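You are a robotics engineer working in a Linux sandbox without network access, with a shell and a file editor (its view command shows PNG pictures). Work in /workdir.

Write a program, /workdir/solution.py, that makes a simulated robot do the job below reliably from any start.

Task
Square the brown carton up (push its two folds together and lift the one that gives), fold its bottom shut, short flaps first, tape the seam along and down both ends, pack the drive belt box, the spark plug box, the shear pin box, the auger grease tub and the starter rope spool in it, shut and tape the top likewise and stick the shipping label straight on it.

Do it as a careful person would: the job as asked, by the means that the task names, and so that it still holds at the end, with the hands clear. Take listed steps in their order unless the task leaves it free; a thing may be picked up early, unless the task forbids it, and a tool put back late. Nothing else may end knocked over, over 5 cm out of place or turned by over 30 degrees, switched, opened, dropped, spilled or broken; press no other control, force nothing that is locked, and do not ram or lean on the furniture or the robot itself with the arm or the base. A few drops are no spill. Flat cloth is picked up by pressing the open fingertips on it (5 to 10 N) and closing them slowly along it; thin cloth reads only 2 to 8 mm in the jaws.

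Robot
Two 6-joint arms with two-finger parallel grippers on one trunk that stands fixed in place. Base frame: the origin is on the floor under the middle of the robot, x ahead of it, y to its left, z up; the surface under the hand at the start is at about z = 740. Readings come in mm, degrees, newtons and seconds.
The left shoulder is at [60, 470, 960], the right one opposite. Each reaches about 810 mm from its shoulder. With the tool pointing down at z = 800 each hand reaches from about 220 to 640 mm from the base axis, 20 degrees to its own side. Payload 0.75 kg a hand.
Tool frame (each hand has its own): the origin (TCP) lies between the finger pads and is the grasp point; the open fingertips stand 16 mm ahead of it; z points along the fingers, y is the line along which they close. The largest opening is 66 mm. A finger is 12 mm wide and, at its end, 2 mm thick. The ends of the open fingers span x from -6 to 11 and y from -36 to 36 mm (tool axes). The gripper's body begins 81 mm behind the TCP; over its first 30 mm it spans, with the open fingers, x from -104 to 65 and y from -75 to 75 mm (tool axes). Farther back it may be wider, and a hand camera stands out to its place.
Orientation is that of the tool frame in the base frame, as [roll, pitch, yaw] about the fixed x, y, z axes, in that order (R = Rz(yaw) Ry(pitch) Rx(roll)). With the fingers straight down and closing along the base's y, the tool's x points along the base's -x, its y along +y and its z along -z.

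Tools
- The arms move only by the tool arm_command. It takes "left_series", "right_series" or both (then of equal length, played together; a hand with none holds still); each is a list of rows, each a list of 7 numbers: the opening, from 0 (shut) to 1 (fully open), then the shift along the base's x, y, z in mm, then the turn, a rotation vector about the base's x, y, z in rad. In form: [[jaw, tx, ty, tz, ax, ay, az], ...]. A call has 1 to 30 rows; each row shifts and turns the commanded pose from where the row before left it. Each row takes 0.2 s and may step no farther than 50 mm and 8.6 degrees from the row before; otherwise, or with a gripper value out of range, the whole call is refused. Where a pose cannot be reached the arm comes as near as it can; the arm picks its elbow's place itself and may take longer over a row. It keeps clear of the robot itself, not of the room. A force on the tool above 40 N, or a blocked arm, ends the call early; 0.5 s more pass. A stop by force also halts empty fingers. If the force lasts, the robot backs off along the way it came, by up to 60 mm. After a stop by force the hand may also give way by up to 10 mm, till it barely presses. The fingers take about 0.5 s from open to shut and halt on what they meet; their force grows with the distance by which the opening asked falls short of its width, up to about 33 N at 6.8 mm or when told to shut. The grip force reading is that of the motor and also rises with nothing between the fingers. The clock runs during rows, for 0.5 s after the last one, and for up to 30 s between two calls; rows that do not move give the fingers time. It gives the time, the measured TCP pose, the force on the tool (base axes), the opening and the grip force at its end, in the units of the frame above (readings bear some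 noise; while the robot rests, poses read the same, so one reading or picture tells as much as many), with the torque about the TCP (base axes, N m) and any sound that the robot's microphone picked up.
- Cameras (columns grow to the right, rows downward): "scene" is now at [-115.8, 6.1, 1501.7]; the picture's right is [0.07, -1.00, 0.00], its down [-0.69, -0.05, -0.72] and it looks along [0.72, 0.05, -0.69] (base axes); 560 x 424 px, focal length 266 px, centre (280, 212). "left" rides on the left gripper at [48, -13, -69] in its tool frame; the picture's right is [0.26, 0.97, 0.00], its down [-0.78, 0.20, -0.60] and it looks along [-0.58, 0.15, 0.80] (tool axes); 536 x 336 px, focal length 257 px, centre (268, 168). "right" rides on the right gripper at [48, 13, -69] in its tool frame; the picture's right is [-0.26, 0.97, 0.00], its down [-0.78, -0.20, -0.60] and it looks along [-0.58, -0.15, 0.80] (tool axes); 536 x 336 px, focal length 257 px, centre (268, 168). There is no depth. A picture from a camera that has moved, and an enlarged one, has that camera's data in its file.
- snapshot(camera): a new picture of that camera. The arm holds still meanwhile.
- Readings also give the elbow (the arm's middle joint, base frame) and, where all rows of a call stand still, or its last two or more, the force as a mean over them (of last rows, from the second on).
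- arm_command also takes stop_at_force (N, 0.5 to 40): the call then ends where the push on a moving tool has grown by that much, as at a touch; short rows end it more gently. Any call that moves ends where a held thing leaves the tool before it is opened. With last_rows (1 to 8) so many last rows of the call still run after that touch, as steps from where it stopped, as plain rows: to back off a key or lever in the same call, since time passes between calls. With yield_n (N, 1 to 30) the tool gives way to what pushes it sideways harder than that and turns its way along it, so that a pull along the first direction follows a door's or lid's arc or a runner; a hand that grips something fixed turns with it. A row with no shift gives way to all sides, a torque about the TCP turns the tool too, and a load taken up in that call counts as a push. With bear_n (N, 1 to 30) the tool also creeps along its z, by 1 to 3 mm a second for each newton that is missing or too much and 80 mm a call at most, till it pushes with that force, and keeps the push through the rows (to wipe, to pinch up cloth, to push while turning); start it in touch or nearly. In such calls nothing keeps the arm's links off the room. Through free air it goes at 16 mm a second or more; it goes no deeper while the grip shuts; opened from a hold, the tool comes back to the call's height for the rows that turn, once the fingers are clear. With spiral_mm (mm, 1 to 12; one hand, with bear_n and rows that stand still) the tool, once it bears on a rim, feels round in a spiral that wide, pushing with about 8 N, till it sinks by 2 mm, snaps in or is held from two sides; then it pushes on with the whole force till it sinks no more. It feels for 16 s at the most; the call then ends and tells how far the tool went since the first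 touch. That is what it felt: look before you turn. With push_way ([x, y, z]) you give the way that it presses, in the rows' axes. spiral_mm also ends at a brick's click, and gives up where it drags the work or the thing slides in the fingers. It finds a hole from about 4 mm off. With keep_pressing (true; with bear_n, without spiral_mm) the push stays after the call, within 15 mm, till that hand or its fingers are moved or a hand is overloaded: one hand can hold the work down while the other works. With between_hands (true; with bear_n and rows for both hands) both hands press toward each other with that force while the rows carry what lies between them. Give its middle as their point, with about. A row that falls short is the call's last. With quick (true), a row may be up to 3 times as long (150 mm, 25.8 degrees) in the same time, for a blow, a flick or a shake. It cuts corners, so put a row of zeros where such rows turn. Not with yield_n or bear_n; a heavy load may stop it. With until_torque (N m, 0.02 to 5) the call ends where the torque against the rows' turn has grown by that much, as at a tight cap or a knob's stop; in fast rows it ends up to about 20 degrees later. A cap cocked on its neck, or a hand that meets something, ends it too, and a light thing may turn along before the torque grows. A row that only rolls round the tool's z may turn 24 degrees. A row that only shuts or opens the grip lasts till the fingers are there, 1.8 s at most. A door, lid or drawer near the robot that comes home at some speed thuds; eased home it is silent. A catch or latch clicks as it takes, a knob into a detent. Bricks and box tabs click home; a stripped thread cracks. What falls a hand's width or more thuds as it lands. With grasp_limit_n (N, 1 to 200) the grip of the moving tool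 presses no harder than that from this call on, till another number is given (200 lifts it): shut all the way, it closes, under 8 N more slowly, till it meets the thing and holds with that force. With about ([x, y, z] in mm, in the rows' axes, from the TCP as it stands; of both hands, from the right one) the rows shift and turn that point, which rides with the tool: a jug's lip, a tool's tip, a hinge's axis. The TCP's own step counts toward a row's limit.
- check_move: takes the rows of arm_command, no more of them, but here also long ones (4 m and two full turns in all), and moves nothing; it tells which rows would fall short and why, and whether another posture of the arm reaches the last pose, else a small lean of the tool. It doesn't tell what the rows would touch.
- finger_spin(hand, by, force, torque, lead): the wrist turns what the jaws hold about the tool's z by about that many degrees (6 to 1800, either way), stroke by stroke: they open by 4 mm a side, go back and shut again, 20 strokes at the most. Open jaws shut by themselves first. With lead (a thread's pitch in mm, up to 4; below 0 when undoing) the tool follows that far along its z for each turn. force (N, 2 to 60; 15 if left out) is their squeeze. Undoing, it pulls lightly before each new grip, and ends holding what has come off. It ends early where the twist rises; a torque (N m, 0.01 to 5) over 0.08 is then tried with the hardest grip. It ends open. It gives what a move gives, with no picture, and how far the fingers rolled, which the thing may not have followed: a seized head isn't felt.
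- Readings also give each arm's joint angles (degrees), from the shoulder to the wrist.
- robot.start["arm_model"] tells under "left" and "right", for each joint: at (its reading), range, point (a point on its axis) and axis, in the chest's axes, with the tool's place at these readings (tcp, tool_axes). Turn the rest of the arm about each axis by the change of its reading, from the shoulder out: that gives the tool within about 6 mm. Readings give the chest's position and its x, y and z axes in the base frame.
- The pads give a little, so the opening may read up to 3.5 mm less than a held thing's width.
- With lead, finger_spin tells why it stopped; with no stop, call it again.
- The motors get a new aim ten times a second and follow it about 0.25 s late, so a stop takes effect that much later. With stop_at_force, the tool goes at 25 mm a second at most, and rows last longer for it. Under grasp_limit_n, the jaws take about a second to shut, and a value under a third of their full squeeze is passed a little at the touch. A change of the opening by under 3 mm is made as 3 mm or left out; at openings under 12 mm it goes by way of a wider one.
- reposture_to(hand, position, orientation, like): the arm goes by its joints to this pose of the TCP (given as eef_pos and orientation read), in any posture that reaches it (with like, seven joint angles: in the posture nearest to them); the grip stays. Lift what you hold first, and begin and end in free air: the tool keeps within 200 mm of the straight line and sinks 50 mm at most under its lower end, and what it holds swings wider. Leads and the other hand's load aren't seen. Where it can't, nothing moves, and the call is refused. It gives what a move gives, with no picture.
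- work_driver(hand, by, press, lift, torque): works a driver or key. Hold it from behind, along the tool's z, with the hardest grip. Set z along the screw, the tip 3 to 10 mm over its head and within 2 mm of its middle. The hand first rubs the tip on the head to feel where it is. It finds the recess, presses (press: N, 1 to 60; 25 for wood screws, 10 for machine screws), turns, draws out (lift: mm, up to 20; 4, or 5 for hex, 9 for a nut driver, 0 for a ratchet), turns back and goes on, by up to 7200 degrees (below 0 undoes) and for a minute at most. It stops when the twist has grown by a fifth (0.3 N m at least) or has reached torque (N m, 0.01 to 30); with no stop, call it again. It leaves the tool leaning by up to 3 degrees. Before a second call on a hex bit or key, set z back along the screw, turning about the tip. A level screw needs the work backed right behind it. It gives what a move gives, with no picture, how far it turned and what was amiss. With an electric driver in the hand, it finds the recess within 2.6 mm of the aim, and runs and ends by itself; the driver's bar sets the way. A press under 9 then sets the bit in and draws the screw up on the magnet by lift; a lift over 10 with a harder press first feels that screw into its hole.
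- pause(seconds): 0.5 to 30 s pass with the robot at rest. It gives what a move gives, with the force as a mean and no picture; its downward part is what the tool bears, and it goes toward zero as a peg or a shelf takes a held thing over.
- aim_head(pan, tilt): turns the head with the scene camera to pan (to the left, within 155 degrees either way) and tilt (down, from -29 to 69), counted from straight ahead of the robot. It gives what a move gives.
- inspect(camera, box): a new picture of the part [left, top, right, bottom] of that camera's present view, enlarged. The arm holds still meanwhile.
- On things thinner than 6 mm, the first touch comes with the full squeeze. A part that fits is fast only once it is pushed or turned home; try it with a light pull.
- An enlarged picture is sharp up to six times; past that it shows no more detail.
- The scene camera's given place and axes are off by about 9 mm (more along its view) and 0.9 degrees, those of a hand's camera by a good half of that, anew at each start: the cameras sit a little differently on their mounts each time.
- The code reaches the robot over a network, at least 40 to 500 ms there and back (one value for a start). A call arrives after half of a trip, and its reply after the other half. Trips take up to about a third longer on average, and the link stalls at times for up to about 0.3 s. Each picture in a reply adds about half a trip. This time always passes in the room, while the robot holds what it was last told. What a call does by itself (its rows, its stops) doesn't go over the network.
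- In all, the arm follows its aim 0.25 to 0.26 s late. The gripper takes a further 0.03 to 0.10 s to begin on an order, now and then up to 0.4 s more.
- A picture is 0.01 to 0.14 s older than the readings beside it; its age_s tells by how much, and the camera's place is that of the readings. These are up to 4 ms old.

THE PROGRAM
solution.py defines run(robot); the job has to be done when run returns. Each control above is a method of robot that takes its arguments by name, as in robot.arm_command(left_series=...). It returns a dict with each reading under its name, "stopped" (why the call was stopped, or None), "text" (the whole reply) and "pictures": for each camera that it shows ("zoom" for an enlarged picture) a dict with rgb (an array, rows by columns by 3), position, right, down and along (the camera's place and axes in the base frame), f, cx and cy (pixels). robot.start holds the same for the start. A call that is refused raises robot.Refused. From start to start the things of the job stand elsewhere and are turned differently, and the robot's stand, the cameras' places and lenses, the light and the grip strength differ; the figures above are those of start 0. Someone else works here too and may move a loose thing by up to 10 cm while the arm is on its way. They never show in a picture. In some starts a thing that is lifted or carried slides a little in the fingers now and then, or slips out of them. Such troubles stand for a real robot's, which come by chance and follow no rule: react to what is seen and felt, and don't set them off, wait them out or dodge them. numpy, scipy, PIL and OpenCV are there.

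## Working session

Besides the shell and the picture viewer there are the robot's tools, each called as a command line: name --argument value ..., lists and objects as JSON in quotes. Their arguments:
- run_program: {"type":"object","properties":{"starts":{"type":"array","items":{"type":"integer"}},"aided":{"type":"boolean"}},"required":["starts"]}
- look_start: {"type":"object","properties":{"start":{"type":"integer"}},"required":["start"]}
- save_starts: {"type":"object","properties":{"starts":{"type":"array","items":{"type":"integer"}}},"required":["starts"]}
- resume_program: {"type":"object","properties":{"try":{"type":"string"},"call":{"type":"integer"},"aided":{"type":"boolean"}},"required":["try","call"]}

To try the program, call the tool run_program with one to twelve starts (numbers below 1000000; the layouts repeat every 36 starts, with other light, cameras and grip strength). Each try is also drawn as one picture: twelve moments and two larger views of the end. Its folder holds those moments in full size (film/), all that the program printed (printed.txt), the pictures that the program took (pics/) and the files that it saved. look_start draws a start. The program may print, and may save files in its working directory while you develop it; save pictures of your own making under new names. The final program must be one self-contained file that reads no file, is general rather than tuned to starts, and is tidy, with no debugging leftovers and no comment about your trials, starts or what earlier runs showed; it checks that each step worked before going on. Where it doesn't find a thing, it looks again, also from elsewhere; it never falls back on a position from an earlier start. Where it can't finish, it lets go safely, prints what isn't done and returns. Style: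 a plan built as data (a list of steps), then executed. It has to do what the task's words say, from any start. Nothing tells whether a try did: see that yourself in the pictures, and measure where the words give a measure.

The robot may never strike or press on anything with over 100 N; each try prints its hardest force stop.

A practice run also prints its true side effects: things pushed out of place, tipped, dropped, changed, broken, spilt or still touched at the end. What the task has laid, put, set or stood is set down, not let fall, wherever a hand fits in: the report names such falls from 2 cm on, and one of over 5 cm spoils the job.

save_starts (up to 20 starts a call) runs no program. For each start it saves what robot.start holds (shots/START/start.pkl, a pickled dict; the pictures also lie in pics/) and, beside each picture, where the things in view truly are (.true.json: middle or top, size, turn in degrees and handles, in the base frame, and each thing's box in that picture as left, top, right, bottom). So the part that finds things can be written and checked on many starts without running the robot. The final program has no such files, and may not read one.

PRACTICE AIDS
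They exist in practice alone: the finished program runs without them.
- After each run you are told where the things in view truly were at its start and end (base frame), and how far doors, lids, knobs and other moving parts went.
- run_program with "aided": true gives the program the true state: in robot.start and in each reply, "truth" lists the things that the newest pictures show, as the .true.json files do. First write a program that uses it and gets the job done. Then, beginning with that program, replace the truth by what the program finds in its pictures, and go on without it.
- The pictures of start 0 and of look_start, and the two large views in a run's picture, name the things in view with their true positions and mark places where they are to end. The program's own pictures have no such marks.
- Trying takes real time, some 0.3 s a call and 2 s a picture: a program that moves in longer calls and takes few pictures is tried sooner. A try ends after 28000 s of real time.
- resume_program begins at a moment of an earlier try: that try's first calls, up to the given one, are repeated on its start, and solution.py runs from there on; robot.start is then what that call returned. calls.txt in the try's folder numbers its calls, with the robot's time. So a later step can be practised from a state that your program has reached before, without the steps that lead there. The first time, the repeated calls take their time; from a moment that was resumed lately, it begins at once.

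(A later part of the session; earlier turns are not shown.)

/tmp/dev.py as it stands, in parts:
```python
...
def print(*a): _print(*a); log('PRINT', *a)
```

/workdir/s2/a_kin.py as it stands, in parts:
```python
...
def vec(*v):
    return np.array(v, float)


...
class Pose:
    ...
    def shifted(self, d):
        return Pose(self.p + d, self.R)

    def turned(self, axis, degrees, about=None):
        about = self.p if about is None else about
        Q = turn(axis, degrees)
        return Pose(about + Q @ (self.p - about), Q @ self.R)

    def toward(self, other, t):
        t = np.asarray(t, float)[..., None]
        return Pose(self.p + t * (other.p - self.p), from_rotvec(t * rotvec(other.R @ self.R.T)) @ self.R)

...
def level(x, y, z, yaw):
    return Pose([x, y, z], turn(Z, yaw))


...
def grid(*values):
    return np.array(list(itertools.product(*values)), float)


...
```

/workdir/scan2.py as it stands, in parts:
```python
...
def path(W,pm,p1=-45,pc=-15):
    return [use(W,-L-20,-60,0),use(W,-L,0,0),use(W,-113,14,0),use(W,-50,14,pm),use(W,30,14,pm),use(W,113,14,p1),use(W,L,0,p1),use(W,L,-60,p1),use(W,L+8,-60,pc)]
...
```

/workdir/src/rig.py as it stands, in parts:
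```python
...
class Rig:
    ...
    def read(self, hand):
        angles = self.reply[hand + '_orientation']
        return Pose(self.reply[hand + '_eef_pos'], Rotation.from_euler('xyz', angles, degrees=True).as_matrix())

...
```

```bash
cd /workdir; for r in runs/09[3-5]_*; do echo $r; grep -A9 "finish taping its" $r/log.txt | grep find_carton | cut -c1-200; done
```

```text
runs/093_start37
runs/094_start37
runs/095_start110
   find_carton #252 0.7s  q 0.61 388 -73 916 m147 t88 up1.00 fl [90. 90. 90. 90.] | expected 392 -62 916 m155 t89 up1.00 fl [90. 90. 90. 90.] | true 385 -77 917 m147 t87 up1.00 fl [nan 90. 90. 90.]
   find_carton #537 0.6s  q 0.69 385 -71 844 m148 t92 up1.00 fl [90. 90. 90. 90.] | expected 392 -62 844 m155 t91 up1.00 fl [90. 90. 90. 90.] | true 384 -75 843 m148 t91 up1.00 fl [nan 90. 90. nan]
runs/095_start115
   find_carton #301 0.7s  q 0.62 386 -72 916 m146 t88 up1.00 fl [90. 90. 90. 90.] | expected 392 -62 916 m155 t89 up1.00 fl [90. 90. 90. 90.] | true 387 -70 917 m147 t87 up1.00 fl [nan 90. 90. nan]
   find_carton #302 0.6s  q 0.62 386 -72 916 m146 t88 up1.00 fl [90. 90. 90. 90.] | expected 386 -72 916 m146 t88 up1.00 fl [90. 90. 90. 90.] | true 387 -70 917 m147 t87 up1.00 fl [nan 90. 90. nan]
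   find_carton #603 0.6s  q 0.67 385 -71 844 m147 t92 up1.00 fl [90. 90. 90. 90.] | expected 392 -62 844 m155 t90 up1.00 fl [90. 90. 90. 90.] | true 388 -70 843 m148 t91 up1.00 fl [nan 90. 90. nan]
runs/095_start116
   find_carton #258 0.6s  q 0.65 388 -75 916 m148 t88 up1.00 fl [90. 90. 90. 90.] | expected 392 -62 916 m155 t88 up1.00 fl [90. 90. 90. 90.] | true 391 -75 917 m148 t87 up1.00 fl [nan 90. 90. 90.]
   find_carton #527 0.6s  q 0.67 386 -71 844 m148 t91 up1.00 fl [90. 90. 90. 90.] | expected 392 -62 844 m155 t92 up1.00 fl [90. 90. 90. 90.] | true 390 -72 843 m148 t91 up1.00 fl [nan 90. 90. nan]
runs/095_start118
   find_carton #251 0.7s  q 0.59 387 -73 917 m147 t88 up1.00 fl [90. 90. 90. 90.] | expected 392 -62 917 m155 t89 up1.00 fl [90. 90. 90. 90.] | true 384 -77 917 m147 t87 up1.00 fl [nan 90. 90. 90.]
   find_carton #252 0.6s  q 0.59 387 -73 917 m146 t88 up1.00 fl [90. 90. 90. 90.] | expected 387 -73 917 m147 t88 up1.00 fl [90. 90. 90. 90.] | true 384 -77 917 m147 t87 up1.00 fl [nan 90. 90. 90.]
   find_carton #257 0.6s  q 0.59 387 -73 917 m146 t88 up1.00 fl [90. 90. 90. 90.] | expected 387 -73 917 m146 t88 up1.00 fl [90. 90. 90. 90.] | true 384 -77 917 m147 t87 up1.00 fl [nan 90. 90. nan]
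   find_carton #571 0.6s  q 0.64 389 -70 844 m150 t92 up1.00 fl [90. 90. 90. 90.] | expected 392 -62 844 m155 t92 up1.00 fl [90. 90. 90. 90.] | true 387 -74 843 m150 t91 up1.00 fl [nan 90. 90. nan]
```

```bash
cd /workdir; sed -n 1,140p s2/d_things.py; sed -n 1,110p s2/a_kin.py
```

```text
# ---------------------------------------------------------------- the things on the bench

LONG, SHORT, WALL, FLAP, BOARD = 220.0, 150.0, 101.0, 76.0, 3.2
SHORT_SIDES, LONG_SIDES = (0, 2), (1, 3)
HALF = vec(LONG / 2 + BOARD, SHORT / 2 + BOARD)
ON_FLAPS, UPRIGHT = 916.5, 844.0  # height of the rim
FLAT_TOP, FLOOR = 751.0, 747.0


class Carton:
    """Four walls and eight flaps.

    The frame lies in the middle of the rim that is being worked on, with x along the seam and z out of the opening.
    Sides 0 to 3 face +x, +y, -x and -y; shear is the angle between the walls; flaps count inward from in line with them.
    """

    name = 'carton'

    def __init__(self, rim, shear, flaps, far_flaps, taped=()):
        self.rim, self.shear, self.flaps, self.far_flaps = rim, shear, vec(*flaps), vec(*far_flaps)
        self.former = vec(*flaps)  # the flaps as they were last seen
        self.taped = list(taped)  # the parts of the tape that lie on this rim

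    @classmethod
    def lying(cls, middle, yaw, shear=2.0):
        """The carton on its front wall, with its bottom as the rim."""
        R = np.column_stack([heading(yaw), -Z, heading(yaw + 90)])
        return cls(Pose(vec(*middle[:2], TABLE + BOARD + SHORT / 2 * sin(shear)) + WALL / 2 * R[:, 2], R), shear, [0] * 4, [0] * 4)

    @property
    def middle(self):
        return self.rim @ (-WALL / 2 * Z)

    @property
    def pose(self):
        return Pose(self.middle, self.rim.R)

    @property
    def stands(self):
        return self.rim.R[2, 2] > 0.9

    @property
    def is_flat(self):
        return self.shear < 10

    @property
    def loose_sides(self):
        """The sides whose flaps are in sight and free to swing."""
        if self.taped or not self.stands:
            return ()
        return range(4) if self.flaps[list(LONG_SIDES)].min() < 35 else LONG_SIDES

    def holds(self, point):
        x, y, z = self.rim.inv() @ point
        return self.stands and abs(x) < HALF[0] and abs(y) < HALF[1] and -WALL < z < -30

    def at(self, rim):
        return Carton(rim, self.shear, self.flaps, self.far_flaps, self.taped)

    def changed(self, by):
        """The carton after changes of its x, y and heading, of its shear and of its four flaps."""
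        shear = max(2, self.shear + by[3])
        if self.stands:
            rim = self.rim.turned(Z, by[2]).shifted(vec(*by[:2], 0))
        else:
            rim = Carton.lying(self.middle[:2] + by[:2], self.rim.yaw + by[2], shear).rim
        return Carton(rim, shear, self.flaps + by[4:], self.far_flaps, self.taped)

    def facing_left(self):
        """The same carton with its frame turned, if need be, so that side 0 is the one for the left hand."""
        if cos(self.rim.yaw - 125) > 0:
            return self
        return Carton(self.rim.rolled(), self.shear, np.roll(self.flaps, 2), np.roll(self.far_flaps, 2), self.taped)

    def from_other_end(self):
        order = [0, 3, 2, 1]
        return Carton(self.rim @ Pose(-WALL * Z, turn(X, 180)), 180 - self.shear, self.far_flaps[order], self.flaps[order])

    def wall(self, side):
        """A wall's frame, in the middle of its edge at the rim: x along that edge and y outward."""
        middle = (LONG / 2 * X, SHORT / 2 * heading(self.shear))[side % 2] * (1 if side < 2 else -1)
        R = turn(Z, (self.shear - 180, 0, self.shear, 180)[side])
        return self.rim @ Pose(middle + BOARD / 2 * R[:, 1], R)

    def flap(self, side, angle, far=False):
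        """A flap's frame, in the middle of its crease: x along the crease, y out of its outer face, z to its free edge."""
        drop = 4.0 * (side in SHORT_SIDES)
        crease = Pose((drop - WALL) * Z, turn(Y, 180)) if far else Pose(-drop * Z)
        return self.wall(side) @ crease @ Pose(0 * Z, turn(X, angle))

    def panels(self, without=()):
        """Walls, flaps (but for those on some sides of the rim) and far flaps, as blocks."""
        walls, flaps, far_flaps = [], [], []
        for side, width in enumerate((SHORT, LONG) * 2):
            height = WALL - 8.0 * (side in SHORT_SIDES)
            walls.append(Block(self.wall(side) @ Pose(-WALL / 2 * Z), (width + BOARD, BOARD, height)))
            far_flaps.append(Block(self.flap(side, self.far_flaps[side], True) @ Pose(FLAP / 2 * Z), (width - 4, BOARD, FLAP)))
            if side not in without:
                flaps.append(Block(self.flap(side, self.flaps[side]) @ Pose(FLAP / 2 * Z), (width - 4, BOARD, FLAP)))
        return walls + flaps + far_flaps

    def blocks(self):
        if self.is_flat:
            return [Block(level(*self.middle, self.rim.yaw), (LONG + SHORT + 4, WALL + 2 * FLAP, 14))]
        return self.panels()


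def box(middle, size):
    return middle + CORNERS * size / 2


def drum(diameter, *heights, middle=(0, 0, 0)):
    return np.array([diameter / 2 * heading(a) + z * Z for a in range(0, 360, 15) for z in heights]) + middle


class Thing:
    """Something rigid that lies level, with its frame at a height z; its pose is None while it is not known or is held.

    It is known by its parts, (points, colour), and kept clear of as boxes, (middle, size).
    """

    yaws = range(0, 360, 15)
    middle, radius = 0 * Z, 110  # of a close look
    pose = None
    grip = None  # the tool in its frame, once it is taken
    packed = False

    def blocks_at(self, pose):
        return [Block(pose @ Pose(middle), size) for middle, size in self.boxes]

    def blocks(self):
        return self.blocks_at(self.pose) if self.pose else []


class Good(Thing):
    """One of the things to pack: its length, width and height, its slot (x, y) in the carton, and its colour or its parts."""

    def __init__(self, name, size, slot, looks):
"""Sets up a flat carton, tapes its bottom, packs it, tapes its top and labels it, with two arms."""

import itertools
from collections import namedtuple
from contextlib import suppress
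from functools import cached_property

import cv2
import numpy as np
from scipy.optimize import least_squares
from scipy.spatial.transform import Rotation

X, Y, Z = np.eye(3)
HANDS = ('left', 'right')
OTHER = {'left': 'right', 'right': 'left'}
TABLE = 740.0
TIP = 16.0
OPENING = 66.0


class Stuck(Exception):
    """A step cannot be done or did not work."""


# ---------------------------------------------------------------- geometry

def vec(*v):
    return np.array(v, float)


def length(v):
    return np.linalg.norm(v, axis=-1)


def unit(v):
    return np.asarray(v, float) / length(v)


def cos(degrees):
    return np.cos(np.radians(degrees))


def sin(degrees):
    return np.sin(np.radians(degrees))


def rotvec(R):
    return Rotation.from_matrix(R).as_rotvec()


def from_rotvec(v):
    return Rotation.from_rotvec(v).as_matrix()


def turn(axis, degrees):
    return cv2.Rodrigues(unit(axis) * np.radians(degrees))[0]


def heading(degrees):
    return vec(cos(degrees), sin(degrees), 0)


def azimuth(v):
    return np.degrees(np.arctan2(v[..., 1], v[..., 0]))


def wrap(a, period=360.0):
    return (a + period / 2) % period - period / 2


def axes(z, y):
    """Tool orientation with the fingers along z, closing (as nearly as can be) along y."""
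    z = unit(z)
    y = unit(y - z * (y @ z))
    return np.column_stack([np.cross(y, z), y, z])


def leaning(way, degrees):
    """The direction that points down and, by so many degrees, along a level way."""
    return way * sin(degrees) - Z * cos(degrees)


class Pose:
    """A rigid placement, or a run of them: position p (mm) and orientation R."""

    def __init__(self, p, R=np.eye(3)):
        self.p, self.R = np.array(p, float), np.array(R, float)

    def __matmul__(self, other):
        if isinstance(other, Pose):
            return Pose(self @ other.p, self.R @ other.R)
        return self.p + np.asarray(other, float) @ self.R.T

    def __getitem__(self, i):
        return Pose(self.p[i], self.R[i])

    @property
    def yaw(self):
        return azimuth(self.R[:, 0])

    def inv(self):
        return Pose(-self.R.T @ self.p, self.R.T)

    def shifted(self, d):
        return Pose(self.p + d, self.R)

    def turned(self, axis, degrees, about=None):
        about = self.p if about is None else about
        Q = turn(axis, degrees)
        return Pose(about + Q @ (self.p - about), Q @ self.R)
```

```bash
cd /workdir; cat > /tmp/push.py <<'EOF'
import sys; sys.path.insert(0,'/workdir')
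exec(open('/workdir/s2/a_kin.py').read())
HALF=vec(113.2,78.2)
def led(rim, corner, points, c):
    poses=[rim]
    for point in points[1:]:
        now=poses[-1]@corner; lever=now-poses[-1].p
        spin=np.cross(lever,point-now)[2]/(c**2+lever@lever)
        poses.append(poses[-1].turned(Z,np.degrees(spin),now).shifted(point-now))
    return poses
a,b=level(344,103,0,127),level(392,-62,0,155)
for corner in grid((-1,1),(-1,1)):
    k=vec(*(HALF*corner),0)
    if (a.R@k)@(b.p-a.p)>0: continue
    print(corner,a@k,b@k)
    for n in (5,9,40):
      for c in (70,90,105,130,160):
        pts=[a.toward(b,t)@k for t in np.linspace(0,1,n)]
        e=led(a,k,pts,c)[-1]; print(n,c,e.p.round(),round(e.yaw,1))
EOF
python3 /tmp/push.py
```

```text
[ 1. -1.] [338.32783626 240.46747455   0.        ] [322.45470658  56.71365618   0.        ]
5 70 [356. -77.   0.] 138.8
5 90 [352. -78.   0.] 136.9
5 105 [349. -78.   0.] 135.6
5 130 [344. -79.   0.] 133.8
5 160 [341. -80.   0.] 132.2
9 70 [359. -76.   0.] 139.9
9 90 [354. -77.   0.] 137.7
9 105 [350. -78.   0.] 136.3
9 130 [345. -79.   0.] 134.2
9 160 [341. -80.   0.] 132.4
40 70 [361. -75.   0.] 141.0
40 90 [355. -77.   0.] 138.5
40 105 [351. -78.   0.] 136.8
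40 130 [346. -79.   0.] 134.6
40 160 [342. -80.   0.] 132.6
[1. 1.] [213.42124249 146.34360493   0.        ] [256.35721044 -85.03288172   0.        ]
5 70 [334.  28.   0.] -159.2
5 90 [350.  16.   0.] -167.3
5 105 [360.   6.   0.] -173.4
5 130 [374. -13.   0.] 176.9
5 160 [384. -34.   0.] 166.9
9 70 [335.  28.   0.] -159.6
9 90 [350.  16.   0.] -167.3
9 105 [360.   6.   0.] -173.2
9 130 [373. -12.   0.] 177.2
9 160 [384. -34.   0.] 167.3
40 70 [336.  27.   0.] -160.1
40 90 [350.  16.   0.] -167.4
40 105 [360.   6.   0.] -173.2
40 130 [373. -12.   0.] 177.4
40 160 [384. -33.   0.] 167.6
```

```bash
cd /workdir; grep -n "#24[0-9] \|#25[0-9] \|#26[0-9] \|PRINT\|!!" runs/095_start118/log.txt | cut -c1-210 | head -60; grep -n "put the tape gun back" -A7 runs/095_start11[056]/log.txt | cut -c1-150
```

```text
26:PRINT Trouble as I make room for the carton: the spark plug box seems to have been moved.
242:  #240 |r 359 -444 1028 e 2 0 4 F 4 0 -2 w22 
243:  #241 |l 320 143 992 e 0 4 -9 F 0 -1 -4 w66 || 343 103 917 m127 t87 up1.00 fl [nan 90. 90. 90.] far [nan -0. nan  1.] 
244:  #242 |l 359 444 1023 e 2 0 -1 F 1 0 -4 w66 || 343 103 917 m127 t87 up1.00 fl [nan 90. 90. 90.] far [nan nan nan  1.] 
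245:   find_carton #243 1.2s  q 0.57 344 106 916 m127 t89 up1.00 fl [90. 86. 90. 70.] | expected 347 103 916 m126 t89 up1.00 fl [90. 90. 90. 90.] | true 343 103 917 m127 t87 up1.00 fl [90. 90. nan 90.]
246:   tape_lies #244 0.0s  True
247:== 14 slide the carton into reach to finish taping its bottom #244 t493 real 861
248:  #245 |l 342 265 902 e -1 0 1 F 1 0 2 w66 || 343 103 917 m127 t87 up1.00 fl [90. 90. nan 90.] far [-0. nan nan  1.] 
249:   check_place #246 0.3s  Carton  
250:  #247 |l 338 234 853 e -1 -1 1 F 2 1 3 w66 
251:  #248 |l 334 26 849 e -1 1 -2 F -2 5 1 w66 || 384 -76 917 m147 t87 up1.00 fl [90. 90. nan 90.] far [-0. nan nan  0.] 
252:  #249 |l 317 78 902 e 1 2 0 F 2 -4 -3 w66 || 385 -77 917 m147 t87 up1.00 fl [90. 90. nan 90.] far [-0. nan nan  0.] 
253:  #250 |l 358 440 1025 e 1 -4 1 F 2 0 -3 w66 || 384 -77 917 m147 t87 up1.00 fl [nan 90. 90. 90.] far [nan  0. nan nan] 
254:   find_carton #251 0.7s  q 0.59 387 -73 917 m147 t88 up1.00 fl [90. 90. 90. 90.] | expected 392 -62 917 m155 t89 up1.00 fl [90. 90. 90. 90.] | true 384 -77 917 m147 t87 up1.00 fl [nan 90. 90. 90.]
255:PRINT Trouble as I slide the carton into reach to finish taping its bottom: the hands cannot get there.
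256:   find_carton #252 0.6s  q 0.59 387 -73 917 m146 t88 up1.00 fl [90. 90. 90. 90.] | expected 387 -73 917 m147 t88 up1.00 fl [90. 90. 90. 90.] | true 384 -77 917 m147 t87 up1.00 fl [nan 90. 90. 90.]
257:  #253 |r 456 -428 987 e 1 2 -2 F -6 0 -6 w22 || 384 -77 917 m147 t87 up1.00 fl [nan 90. 90. nan] far [nan  0.  0. nan] 
258:   !! clock: 525.5 stopped in row 15 (right hand): the held thing left the tool; the commanded pose is now the measured one
259:  #254 |r 396 -425 840 e 10 0 22 F 1 0 3 w0 
260:PRINT Trouble as I draw back: a move ended early: stopped in row 15 (right hand): the held thing left the tool; the commanded pose is now the measured one.
261:PRINT Trouble as I slide the carton into reach to finish taping its bottom: the hands cannot get there.
262:  #255 |r 394 -427 928 e -2 -1 -2 F 0 1 -4 w0 
263:  #256 |r 358 -444 1025 e 2 0 1 F 0 1 -4 w0 
264:   find_carton #257 0.6s  q 0.59 387 -73 917 m146 t88 up1.00 fl [90. 90. 90. 90.] | expected 387 -73 917 m146 t88 up1.00 fl [90. 90. 90. 90.] | true 384 -77 917 m147 t87 up1.00 fl [nan 90. 90. nan]
265:   find #260 0.4s  q -0.48 -1.00 0.92 tape gun 546 -515 769 -16 err 7 6 0 2 
266:   find #260 0.2s  q -1.00 1.00 1.00 label 575 -270 815 -7 err 4 5 0 1 
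267:   find #260 0.1s  q 0.95 -1.00 -1.00 drive belt box 286 430 753 121 err 0 3 0 1 
268:   find #260 0.0s  q 0.85 -1.00 -1.00 spark plug box 429 545 752 11 err -2 4 0 2 
269:   find #260 0.0s  q 0.83 -1.00 -1.00 shear pin box 564 542 754 9 err -3 4 0 2 
270:   find #260 0.0s  q 0.86 -1.00 -1.00 auger grease tub 402 354 758 0 err -2 2 0 0 
271:   find #260 0.1s  q 0.85 -1.00 -1.00 starter rope spool 423 450 755 0 err -5 0 0 0 
272:  #261 |l 331 74 896 e -2 -1 -6 F -2 4 0 w66 |r 440 -222 899 e -1 -1 -3 F -6 -3 0 w66 || 384 -77 917 m147 t87 up1.00 fl [90. 90. 90. 90.] far [-0. nan  0. nan] 
273:  #262 |l 332 75 899 e -1 0 -3 F 3 -5 0 w66 
274:   check_place #263 0.2s  Carton  
275:  #264 |l 339 47 853 e 0 1 1 F -3 4 1 w66 |r 435 -191 854 e 0 1 3 F 1 0 2 w66 || 384 -77 917 m147 t87 up1.00 fl [90. nan 90. 90.] far [-0. nan  0. nan] 
276:  #265 |r 435 -192 851 e 0 0 -1 F 2 1 2 w66 
277:  #266 |l 334 27 849 e -1 2 -2 F 2 -2 0 w66 |r 454 -156 851 e 5 -7 -1 F -3 -6 1 w66 || 392 -66 917 m157 t87 up1.00 fl [90. nan 90. 90.] far [-0. nan  0. nan] 
278:  #267 |l 319 77 903 e 3 1 1 F 3 -5 -1 w66 |r 462 -195 903 e -6 6 1 F 0 0 -3 w66 || 389 -64 917 m156 t87 up1.00 fl [90. 90. 90. 90.] far [nan nan  0. nan] 
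279:  #268 |l 358 442 1020 e 2 -2 -4 F 4 -1 1 w66 |r 355 -445 1025 e -1 -1 1 F 4 1 0 w66 || 389 -64 917 m156 t87 up1.00 fl [90. 90. 90. nan] far [nan  0. nan nan] 
280:   find_carton #269 0.6s  q 0.60 391 -60 917 m156 t88 up1.00 fl [90. 90. 90. 90.] | expected 392 -62 917 m155 t88 up1.00 fl [90. 90. 90. 90.] | true 389 -64 917 m156 t87 up1.00 fl [90. 90. 90. nan]
281:== 15 tape the bottom to the other end #269 t552 real 963
473:PRINT Trouble as I pack the starter rope spool: there is no way to pack the starter rope spool.
666:PRINT ALL DONE
runs/095_start110/log.txt:287:== 16 put the tape gun back #284 t517 real 952
runs/095_start110/log.txt-288-  #285 |r 534 -447 990 e 0 -2 1 F -9 0 -6 w22 
runs/095_start110/log.txt-289-  #286 |r 468 -464 821 e 0 0 3 F 1 1 2 w22 
runs/095_start110/log.txt-290-  #287 |r 456 -467 753 e -1 0 0 F 1 0 4 w22 
runs/095_start110/log.txt-291-  #288 |r 456 -468 753 e 0 0 0 F -1 -1 -1 w50 
runs/095_start110/log.txt-292-  #289 |r 456 -469 861 e -1 -1 -2 F -1 0 -3 w50 
runs/095_start110/log.txt-293-  #290 |r 357 -441 1021 e 1 3 -4 F 5 0 1 w50 
runs/095_start110/log.txt-294-   find #291 0.1s  q 0.95 tape gun 656 -449 769 15 err 7 2 0 0 
--
runs/095_start110/log.txt:584:== 32 put the tape gun back #568 t1070 real 1979
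runs/095_start110/log.txt-585-  #569 |r 538 -449 989 e 2 -3 0 F -8 0 -6 w22 || 384 -75 843 m148 t91 up1.00 fl [nan 90. 90. nan] far [nan nan 90. nan] 
runs/095_start110/log.txt-586-  #570 |r 470 -465 821 e 1 0 3 F 1 0 1 w22 || 384 -75 843 m148 t91 up1.00 fl [nan 90. 90. 90.] far [nan 90. 90. nan] 
runs/095_start110/log.txt-587-  #571 |r 459 -468 753 e 1 -1 0 F 0 0 10 w22 || 384 -75 843 m148 t91 up1.00 fl [nan 90. 90. nan] far [nan 90. 90. 90.] 
runs/095_start110/log.txt-588-  #572 |r 460 -468 753 e 0 0 0 F -1 0 0 w50 
runs/095_start110/log.txt-589-  #573 |r 458 -467 860 e -1 1 -3 F -1 0 -4 w50 || 384 -75 843 m148 t91 up1.00 fl [nan 90. 90. 90.] far [nan 90. 90. nan]
runs/095_start110/log.txt-590-  #574 |r 355 -443 1024 e -2 1 0 F 5 0 2 w50 || 384 -75 843 m148 t91 up1.00 fl [nan 90. 90. nan] far [nan nan nan nan] 
runs/095_start110/log.txt-591-   find #575 0.1s  q 0.95 tape gun 667 -449 769 15 err 7 5 0 1 
--
runs/095_start115/log.txt:378:== 16 put the tape gun back #361 t648 real 1153
runs/095_start115/log.txt-379-  #362 |r 406 -541 988 e 3 -2 -1 F -4 1 -5 w23 || none 
runs/095_start115/log.txt-380-  #363 |r 332 -540 820 e -1 -1 2 F 0 0 2 w22 || 395 -59 917 m156 t87 up1.00 fl [nan nan nan nan] far [nan -0. nan nan] 
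runs/095_start115/log.txt-381-  #364 |r 321 -537 752 e -1 1 -1 F 0 0 8 w22 
runs/095_start115/log.txt-382-  #365 |r 321 -537 753 e 0 0 0 F -1 0 -1 w50 
runs/095_start115/log.txt-383-  #366 |r 322 -540 861 e -1 -1 -2 F 0 0 -3 w50 || 395 -59 917 m156 t87 up1.00 fl [nan 90. nan nan] far [nan -0. nan nan]
runs/095_start115/log.txt-384-  #367 |r 357 -442 1024 e 0 2 0 F 1 -1 -4 w50 || 395 -59 917 m156 t87 up1.00 fl [90. 90. 90. nan] far [nan -0. nan nan] 
runs/095_start115/log.txt-385-   find #368 0.2s  q 0.95 tape gun 522 -572 769 0 err -5 -3 0 0 
--
runs/095_start115/log.txt:660:== 32 put the tape gun back #635 t1182 real 2140
runs/095_start115/log.txt-661-  #636 |r 411 -539 992 e 5 -1 3 F -5 0 -6 w23 || none 
runs/095_start115/log.txt-662-  #637 |r 338 -538 819 e 0 1 1 F 2 1 2 w22 || 388 -70 843 m148 t91 up1.00 fl [nan 90. 90. nan] far [nan 90. 90. nan] 
runs/095_start115/log.txt-663-  #638 |r 325 -539 752 e -1 0 -1 F -1 1 10 w22 
runs/095_start115/log.txt-664-  #639 |r 324 -538 751 e 0 1 -1 F 1 0 2 w50 
runs/095_start115/log.txt-665-  #640 |r 325 -538 861 e 0 0 -2 F 0 -1 -4 w50 || 388 -70 843 m148 t91 up1.00 fl [nan 90. 90. nan] far [nan nan nan nan] 
runs/095_start115/log.txt-666-  #641 |r 357 -444 1024 e 0 0 0 F 0 0 -4 w50 
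runs/095_start115/log.txt-667-   find #642 0.3s  q 0.95 tape gun 526 -573 769 0 err -5 -3 0 0 
--
runs/095_start116/log.txt:294:== 16 put the tape gun back #288 t614 real 1101
runs/095_start116/log.txt-295-  #289 |r 395 -543 990 e 1 0 2 F -5 1 -6 w22 || 391 -74 917 m148 t87 up1.00 fl [nan 90. 90. nan] far [nan nan nan nan] 
runs/095_start116/log.txt-296-  #290 |r 323 -543 818 e -1 -1 0 F 0 0 2 w22 || 391 -74 917 m148 t87 up1.00 fl [nan 90. nan nan] far [nan -0.  0. nan] 
runs/095_start116/log.txt-297-  #291 |r 314 -541 753 e 1 1 0 F 0 -1 10 w22 || 391 -74 917 m148 t87 up1.00 fl [nan nan nan nan] far [nan -0.  0. nan] 
runs/095_start116/log.txt-298-  #292 |r 311 -541 750 e -2 0 -3 F 1 -1 3 w50 
runs/095_start116/log.txt-299-  #293 |r 314 -544 864 e 1 -1 1 F 0 0 -5 w50 || 391 -74 917 m148 t87 up1.00 fl [nan 90. nan nan] far [nan -0. nan nan] 
runs/095_start116/log.txt-300-  #294 |r 356 -443 1025 e 0 1 1 F 2 -1 -3 w50 || 391 -74 917 m148 t87 up1.00 fl [nan 90. 90. 90.] far [nan -0. nan nan] 
runs/095_start116/log.txt-301-   find #295 0.2s  q 0.95 tape gun 512 -575 769 0 err -5 -3 0 -1 
--
runs/095_start116/log.txt:574:== 32 put the tape gun back #559 t1211 real 2187
runs/095_start116/log.txt-575-  #560 |r 397 -543 991 e 1 -1 2 F -5 2 -5 w22 || none 
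runs/095_start116/log.txt-576-  #561 |r 327 -541 819 e 1 1 1 F 1 -1 1 w22 || 390 -72 843 m148 t91 up1.00 fl [nan 90. 90. nan] far [nan 90. nan nan] 
runs/095_start116/log.txt-577-  #562 |r 315 -543 753 e 0 -2 0 F 0 -2 3 w22 || 390 -72 843 m148 t91 up1.00 fl [nan 90. nan nan] far [nan 90. nan nan] 
runs/095_start116/log.txt-578-  #563 |r 314 -543 752 e -1 0 -1 F 1 0 2 w50 
runs/095_start116/log.txt-579-  #564 |r 314 -540 859 e -1 2 -4 F 0 -1 -4 w50 || 390 -72 843 m148 t91 up1.00 fl [nan 90. nan nan] far [nan nan nan nan]
runs/095_start116/log.txt-580-  #565 |r 358 -446 1027 e 2 -1 2 F 1 0 -4 w50 || 390 -72 843 m148 t91 up1.00 fl [nan 90. 90. nan] far [nan nan nan nan] 
runs/095_start116/log.txt-581-   find #566 0.2s  q 0.95 tape gun 513 -577 769 0 err -4 -4 0 -1 
```

```bash
cd /workdir; for s in 110 115 116 118; do echo $s; grep -n "find_gun_in_hand\|== .*gun\|== .*tape the" runs/095_start$s/log.txt | cut -c1-130; done; sed -n 205,243p runs/095_start118/log.txt | cut -c1-150; sed -n 140,208p s2/d_things.py
```

```text
110
208:== 12 take the tape gun #207 t371 real 689
217:   find_gun_in_hand #218 0.2s  [-202.9   33.5   -9. ] droop 52 roller err 8 1 0
218:== 13 tape the bottom from one end #218 t395 real 721
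219:   find_gun_in_hand #219 0.2s  [-204.    33.5   -7.2] droop 51 roller err 6 1 0
228:   find_gun_in_hand #228 0.2s  [-204.4   33.5   -9.4] droop 51 roller err -2 4 3
254:== 15 tape the bottom to the other end #252 t458 real 826
255:   find_gun_in_hand #253 0.1s  [-204.    33.5   -8.7] droop 52 roller err 8 -1 -2
265:   find_gun_in_hand #263 0.1s  [-205.5   33.5   -8.7] droop 52 roller err 5 7 -1
287:== 16 put the tape gun back #284 t517 real 952
507:== 28 take the tape gun #493 t926 real 1626
516:   find_gun_in_hand #504 0.2s  [-202.5   33.5   -9.4] droop 53 roller err 8 1 1
517:== 29 tape the top from one end #504 t950 real 1669
518:   find_gun_in_hand #505 0.1s  [-204.    33.5   -9.4] droop 53 roller err 8 -1 -1
526:   find_gun_in_hand #513 0.1s  [-205.1   33.5   -8.7] droop 52 roller err 2 4 -2
552:== 31 tape the top to the other end #537 t1011 real 1829
553:   find_gun_in_hand #538 0.1s  [-204.4   33.5   -7.9] droop 52 roller err 5 1 2
562:   find_gun_in_hand #547 0.2s  [-207.8   33.5   -7.5] droop 53 roller err 5 5 -4
584:== 32 put the tape gun back #568 t1070 real 1979
115
266:== 12 take the tape gun #254 t440 real 780
276:   find_gun_in_hand #266 0.1s  [-204.4   33.5   -7.9] droop 54 roller err -6 -3 3
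277:== 13 tape the bottom from one end #266 t465 real 810
278:   find_gun_in_hand #267 0.2s  [-204.8   33.5   -7.2] droop 54 roller err -6 -3 2
287:   find_gun_in_hand #276 0.1s  [-204.    33.5   -8.7] droop 54 roller err -6 -5 1
338:== 15 tape the bottom to the other end #320 t567 real 1001
347:   find_gun_in_hand #331 0.1s  [-204.4   33.5   -9.4] droop 56 roller err -5 2 4
348:   find_gun_in_hand #332 0.2s  [-204.8   33.5   -8.3] droop 55 roller err -6 1 4
356:   find_gun_in_hand #340 0.1s  [-206.2   33.5   -7.9] droop 56 roller err -4 -3 0
378:== 16 put the tape gun back #361 t648 real 1153
580:== 28 take the tape gun #557 t1036 real 1810
590:   find_gun_in_hand #569 0.2s  [-202.5   33.5   -8.7] droop 53 roller err -5 0 3
591:== 29 tape the top from one end #569 t1062 real 1852
592:   find_gun_in_hand #570 0.1s  [-202.5   33.5   -8.7] droop 53 roller err -5 -1 3
601:   find_gun_in_hand #579 0.1s  [-203.2   33.5   -7.5] droop 53 roller err -4 -4 -2
627:== 31 tape the top to the other end #603 t1123 real 2000
628:   find_gun_in_hand #604 0.2s  [-206.6   33.5   -7.2] droop 56 roller err -4 -2 0
638:   find_gun_in_hand #614 0.1s  [-207.8   33.5   -7.9] droop 57 roller err 0 -2 -2
660:== 32 put the tape gun back #635 t1182 real 2140
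116
218:== 12 take the tape gun #214 t453 real 785
227:   find_gun_in_hand #225 0.1s  [-204.8   33.5   -8.7] droop 52 roller err -3 0 0
228:== 13 tape the bottom from one end #225 t481 real 819
229:   find_gun_in_hand #226 0.1s  [-205.1   33.5   -8.7] droop 52 roller err -4 0 0
237:   find_gun_in_hand #234 0.2s  [-207.    33.5   -9.4] droop 53 roller err -4 1 1
263:== 15 tape the bottom to the other end #258 t550 real 958
264:   find_gun_in_hand #259 0.1s  [-205.1   33.5   -9. ] droop 53 roller err 0 -2 -3
272:   find_gun_in_hand #267 0.2s  [-207.4   33.5   -6.8] droop 52 roller err -1 0 -2
294:== 16 put the tape gun back #288 t614 real 1101
493:== 28 take the tape gun #480 t1047 real 1816
503:   find_gun_in_hand #492 0.2s  [-204.    33.5   -8.7] droop 51 roller err -5 4 2
504:== 29 tape the top from one end #492 t1075 real 1861
505:   find_gun_in_hand #493 0.2s  [-204.    33.5   -8.7] droop 51 roller err -4 4 2
513:   find_gun_in_hand #501 0.1s  [-207.    33.5   -9.4] droop 53 roller err 0 3 -2
541:== 31 tape the top to the other end #527 t1146 real 2032
542:   find_gun_in_hand #528 0.1s  [-204.8   33.5   -7.9] droop 50 roller err -6 1 1
552:   find_gun_in_hand #538 0.1s  [-207.4   33.5   -6.8] droop 50 roller err -5 -2 -2
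574:== 32 put the tape gun back #559 t1211 real 2187
118
206:== 12 take the tape gun #203 t414 real 731
218:   find_gun_in_hand #217 0.2s  [-202.1   33.5   -8.3] droop 56 roller err 8 6 1
219:== 13 tape the bottom from one end #217 t444 real 770
220:   find_gun_in_hand #218 0.1s  [-202.9   33.5   -7.9] droop 56 roller err 8 4 0
229:   find_gun_in_hand #227 0.1s  [-204.8   33.5   -7.9] droop 57 roller err 7 7 -2
281:== 15 tape the bottom to the other end #269 t552 real 963
292:   find_gun_in_hand #282 0.2s  [-201.8   33.5   -7.2] droop 54 roller err 8 2 0
293:   find_gun_in_hand #283 0.1s  [-202.5   33.5   -9.4] droop 56 roller err 10 0 -3
301:   find_gun_in_hand #291 0.2s  [-204.8   33.5   -6.8] droop 55 roller err 4 9 -3
323:== 16 put the tape gun back #312 t644 real 1140
534:== 28 take the tape gun #525 t1106 real 1913
543:   find_gun_in_hand #536 0.1s  [-201.    33.5   -9. ] droop 53 roller err 6 3 1
544:== 29 tape the top from one end #536 t1132 real 1954
545:   find_gun_in_hand #537 0.1s  [-202.1   33.5   -8.3] droop 53 roller err 7 3 0
554:   find_gun_in_hand #546 0.2s  [-204.    33.5   -7.9] droop 54 roller err 6 7 -3
581:== 31 tape the top to the other end #571 t1203 real 2116
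582:   find_gun_in_hand #572 0.2s  [-202.9   33.5   -9. ] droop 54 roller err 9 2 -2
591:   find_gun_in_hand #581 0.1s  [-205.5   33.5   -9.4] droop 55 roller err 6 11 -2
613:== 32 put the tape gun back #602 t1269 real 2280
   find_carton #203 1.6s  q 0.66 347 103 916 m126 t89 up1.00 fl [88. 54. 85. 50.] | expected 346 102 916 m125 t89 up1.00 fl [88. 51. 85. 52.] | true 3
== 12 take the tape gun #203 t414 real 731
   find #204 0.3s  q 0.93 tape gun 571 -458 769 0 err 6 7 0 2 
  #205 |r 374 -427 831 e -1 -2 -2 F 1 0 3 w50 || 347 98 917 m127 t87 up1.00 fl [nan 51. 89. 51.] far [nan nan  0.  1.] 
  #206 |r 374 -425 832 e 0 -1 -1 F -5 -1 1 w50 
   check_place #207 0.1s  Gun tape gun 571 -458 769 0 err 6 7 0 2 
  #208 |r 375 -424 755 e 1 1 2 F 2 0 3 w50 
  #209 |r 376 -425 752 e 1 0 -1 F 1 0 2 w50 
  #210 |r 373 -424 754 e -1 1 1 F 2 -1 -4 w50 
  #211 |r 374 -423 754 e 0 1 1 F 3 1 0 w22 
  #213 |r 472 -433 919 e 3 -1 1 F -7 1 -5 w22 || 347 98 917 m127 t87 up1.00 fl [nan 51. 89. 51.] far [nan nan nan  1.] 
  #215 |r 469 -431 1000 e 0 0 2 F 1 0 -7 w22 
  #216 |r 357 -442 1021 e 1 2 -3 F 5 0 -1 w22 
   find_gun_in_hand #217 0.2s  [-202.1   33.5   -8.3] droop 56 roller err 8 6 1
== 13 tape the bottom from one end #217 t444 real 770
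   find_gun_in_hand #218 0.1s  [-202.9   33.5   -7.9] droop 56 roller err 8 4 0
  #219 |l 322 141 993 e 1 2 -9 F 0 0 3 w66 || 347 98 917 m127 t87 up1.00 fl [nan 51. 89. 51.] far [nan -1.  0.  1.] 
  #220 |l 322 137 1003 e 1 -2 1 F 2 -1 -3 w66 
   check_place #221 0.2s  Carton  
  #222 |l 320 135 929 e -1 -4 10 F 0 0 11 w65 || 346 98 917 m127 t87 up1.00 fl [90. 84. 90. 84.] far [-0. nan nan nan] 
  #223 |l 320 136 924 e 0 1 -5 F 6 -7 22 w65 || 346 98 917 m127 t87 up1.00 fl [90. 90. 90. 90.] far [-0. nan nan nan] 
  #224 |l 319 136 924 e 0 0 -5 F 2 -1 29 w65 
  #225 |r 559 -154 1030 e -1 -2 -3 F -8 -2 -5 w22 
  #226 |r 561 -152 1034 e 0 1 1 F -9 -1 -6 w22 
   find_gun_in_hand #227 0.1s  [-204.8   33.5   -7.9] droop 57 roller err 7 7 -2
  #228 |r 562 -154 1034 e 2 0 0 F -9 -2 -6 w22 || 345 97 917 m127 t87 up1.00 fl [nan 90. 90. 90.] far [nan  0. nan  0.] 
  #229 |r 553 -142 961 e 1 0 0 F 2 1 -2 w22 
  #230 |r 540 -128 964 e -3 2 3 F 13 -4 -5 w22 rip
  #231 |r 539 -123 974 e -6 6 0 F 2 -4 -8 w23 
  #232 |r 542 -121 997 e -5 7 1 F 2 -4 -8 w23 rip
  #233 |r 533 -119 1046 e -2 1 2 F 1 0 -7 w23 
  #234 |r 506 -78 1086 e 2 -2 0 F 0 0 -8 w23 
  #235 |r 494 -64 1063 e -5 6 -11 F 4 1 3 w22 rip
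  #236 |r 457 -7 1087 e -3 6 -8 F -5 -7 -3 w22 rip, rip, rip
  #237 |r 419 46 1101 e -2 6 -5 F -5 -10 -3 w22 rip, rip
  #238 |r 438 12 1139 e 0 0 4 F -2 0 -8 w22 
  #239 |r 486 -51 1137 e 0 1 -7 F 10 7 2 w22 snap
  #240 |r 359 -444 1028 e 2 0 4 F 4 0 -2 w22 
  #241 |l 320 143 992 e 0 4 -9 F 0 -1 -4 w66 || 343 103 917 m127 t87 up1.00 fl [nan 90. 90. 90.] far [nan -0. nan  1.] 
    def __init__(self, name, size, slot, looks):
        self.name, self.size, self.slot, self.is_round = name, vec(*size), slot, not isinstance(looks, str)
        self.parts = looks if self.is_round else [(box(0, self.size), looks)]
        self.yaws = [0] if self.is_round else range(0, 180, 15)
        self.z = TABLE + self.size[2] / 2

    def outline(self):
        """Points on its edges, in its own frame."""
        if self.is_round:
            return np.array([heading(a) + z * Z for a in range(0, 360, 30) for z in (-1, 1)]) * self.size / 2
        return grid(np.linspace(-1, 1, 5), (-1, 1), (-1, 1)) * self.size / 2

    def blocks(self):
        if self.pose is None or self.packed:
            return []
        if self.is_round:
            return [Block(self.pose.rolled(a), self.size * [0.92, 0.4, 1]) for a in (0, 45, 90, 135)]
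        return [Block(self.pose, self.size)]


GOODS = [('drive belt box', (115, 48, 26), (-40, -33), 'green'),
         ('spark plug box', (86, 26, 24), (-57, 33), 'yellow'),
         ('shear pin box', (64, 42, 28), (60, -33), 'blue'),
         ('auger grease tub', (49, 49, 36), (17, 33), [(drum(49, 18, z), 'red') for z in (-14, 11, 18)]),
         ('starter rope spool', (48, 48, 30), (73, 33), [(drum(39, 15), 'pale'), (drum(48, 15), 'grey')])]

ROLLER = 12.0
ROLL = vec(-105.5, 59.5, 0)
GUN_BALLS = np.vstack([[[x, 33.5, 0, 18] for x in (-280, -250, -220, -170, -140)],
                       [[*(ROLL + z * Z + 42 * heading(a)), 12] for a in range(0, 360, 40) for z in (-15, 15)],
                       grid((-70, -35, 0), [0], (-16, 16), [12])])
GUN_GRIP = Pose([-204, 33.5, -9.4], axes(leaning(X, 50), -Y))  # the tool in the frame of the gun as it hangs in the jaws


class Gun(Thing):
    """Its frame lies in its roller, with x from the handle to the head and z along the roller's axle."""

    name, z = 'tape gun', TABLE + 29
    middle, radius = vec(-140, 20, 0), 170
    head = [(drum(73, 24, middle=ROLL + [1, 1.5, 0]), 'red'), (drum(108, -24, 24, middle=ROLL + [1, 1.5, 0]), 'warm'),
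            (drum(2 * ROLLER, 24, middle=(0, 1.5, 0)), 'dark')]
    parts = [*head, (box(vec(-228, 34, 0), vec(127, 17, 31)), 'red')]
    boxes = [((-234, 33.5, 0), (120, 22, 32)), (ROLL, (108, 108, 56)), ((-85, 22, 0), (196, 68, 56))]
    taken_at = None  # the tool's pose as it took the handle


LABEL = box(0, vec(114, 76, 0))


class Feeder(Thing):
    """Its frame lies in the middle of the waiting label, with x from the label's free end inward."""

    name, z = 'label', TABLE + 75
    yaws = range(-75, 76, 15)
    parts = [(LABEL, 'white'), (box(69 * X, vec(14, 90, 0)), 'dark'), *((box(vec(30, y, 0), vec(80, 10, 0)), 'dark') for y in (-48, 48))]
    boxes = [((26, 0, -38), (118, 120, 74))]


class Leaflet(Thing):
    """The board with the instructions; its frame lies in the middle of its foot, with x toward its back."""

    def __init__(self, pose=None):
        self.pose = pose

    board = Block(Pose([66, 0, 132], turn(Y, 27)), (10, 420, 297))
    parts = [(board.pose @ box(-115 * Z, vec(0, 420, 67)), 'white'), (box(-20 * X, vec(40, 420, 0)), 'not white')]

    def blocks(self):
        return [Block(self.pose @ self.board.pose, 2 * self.board.half)] if self.pose else []
```

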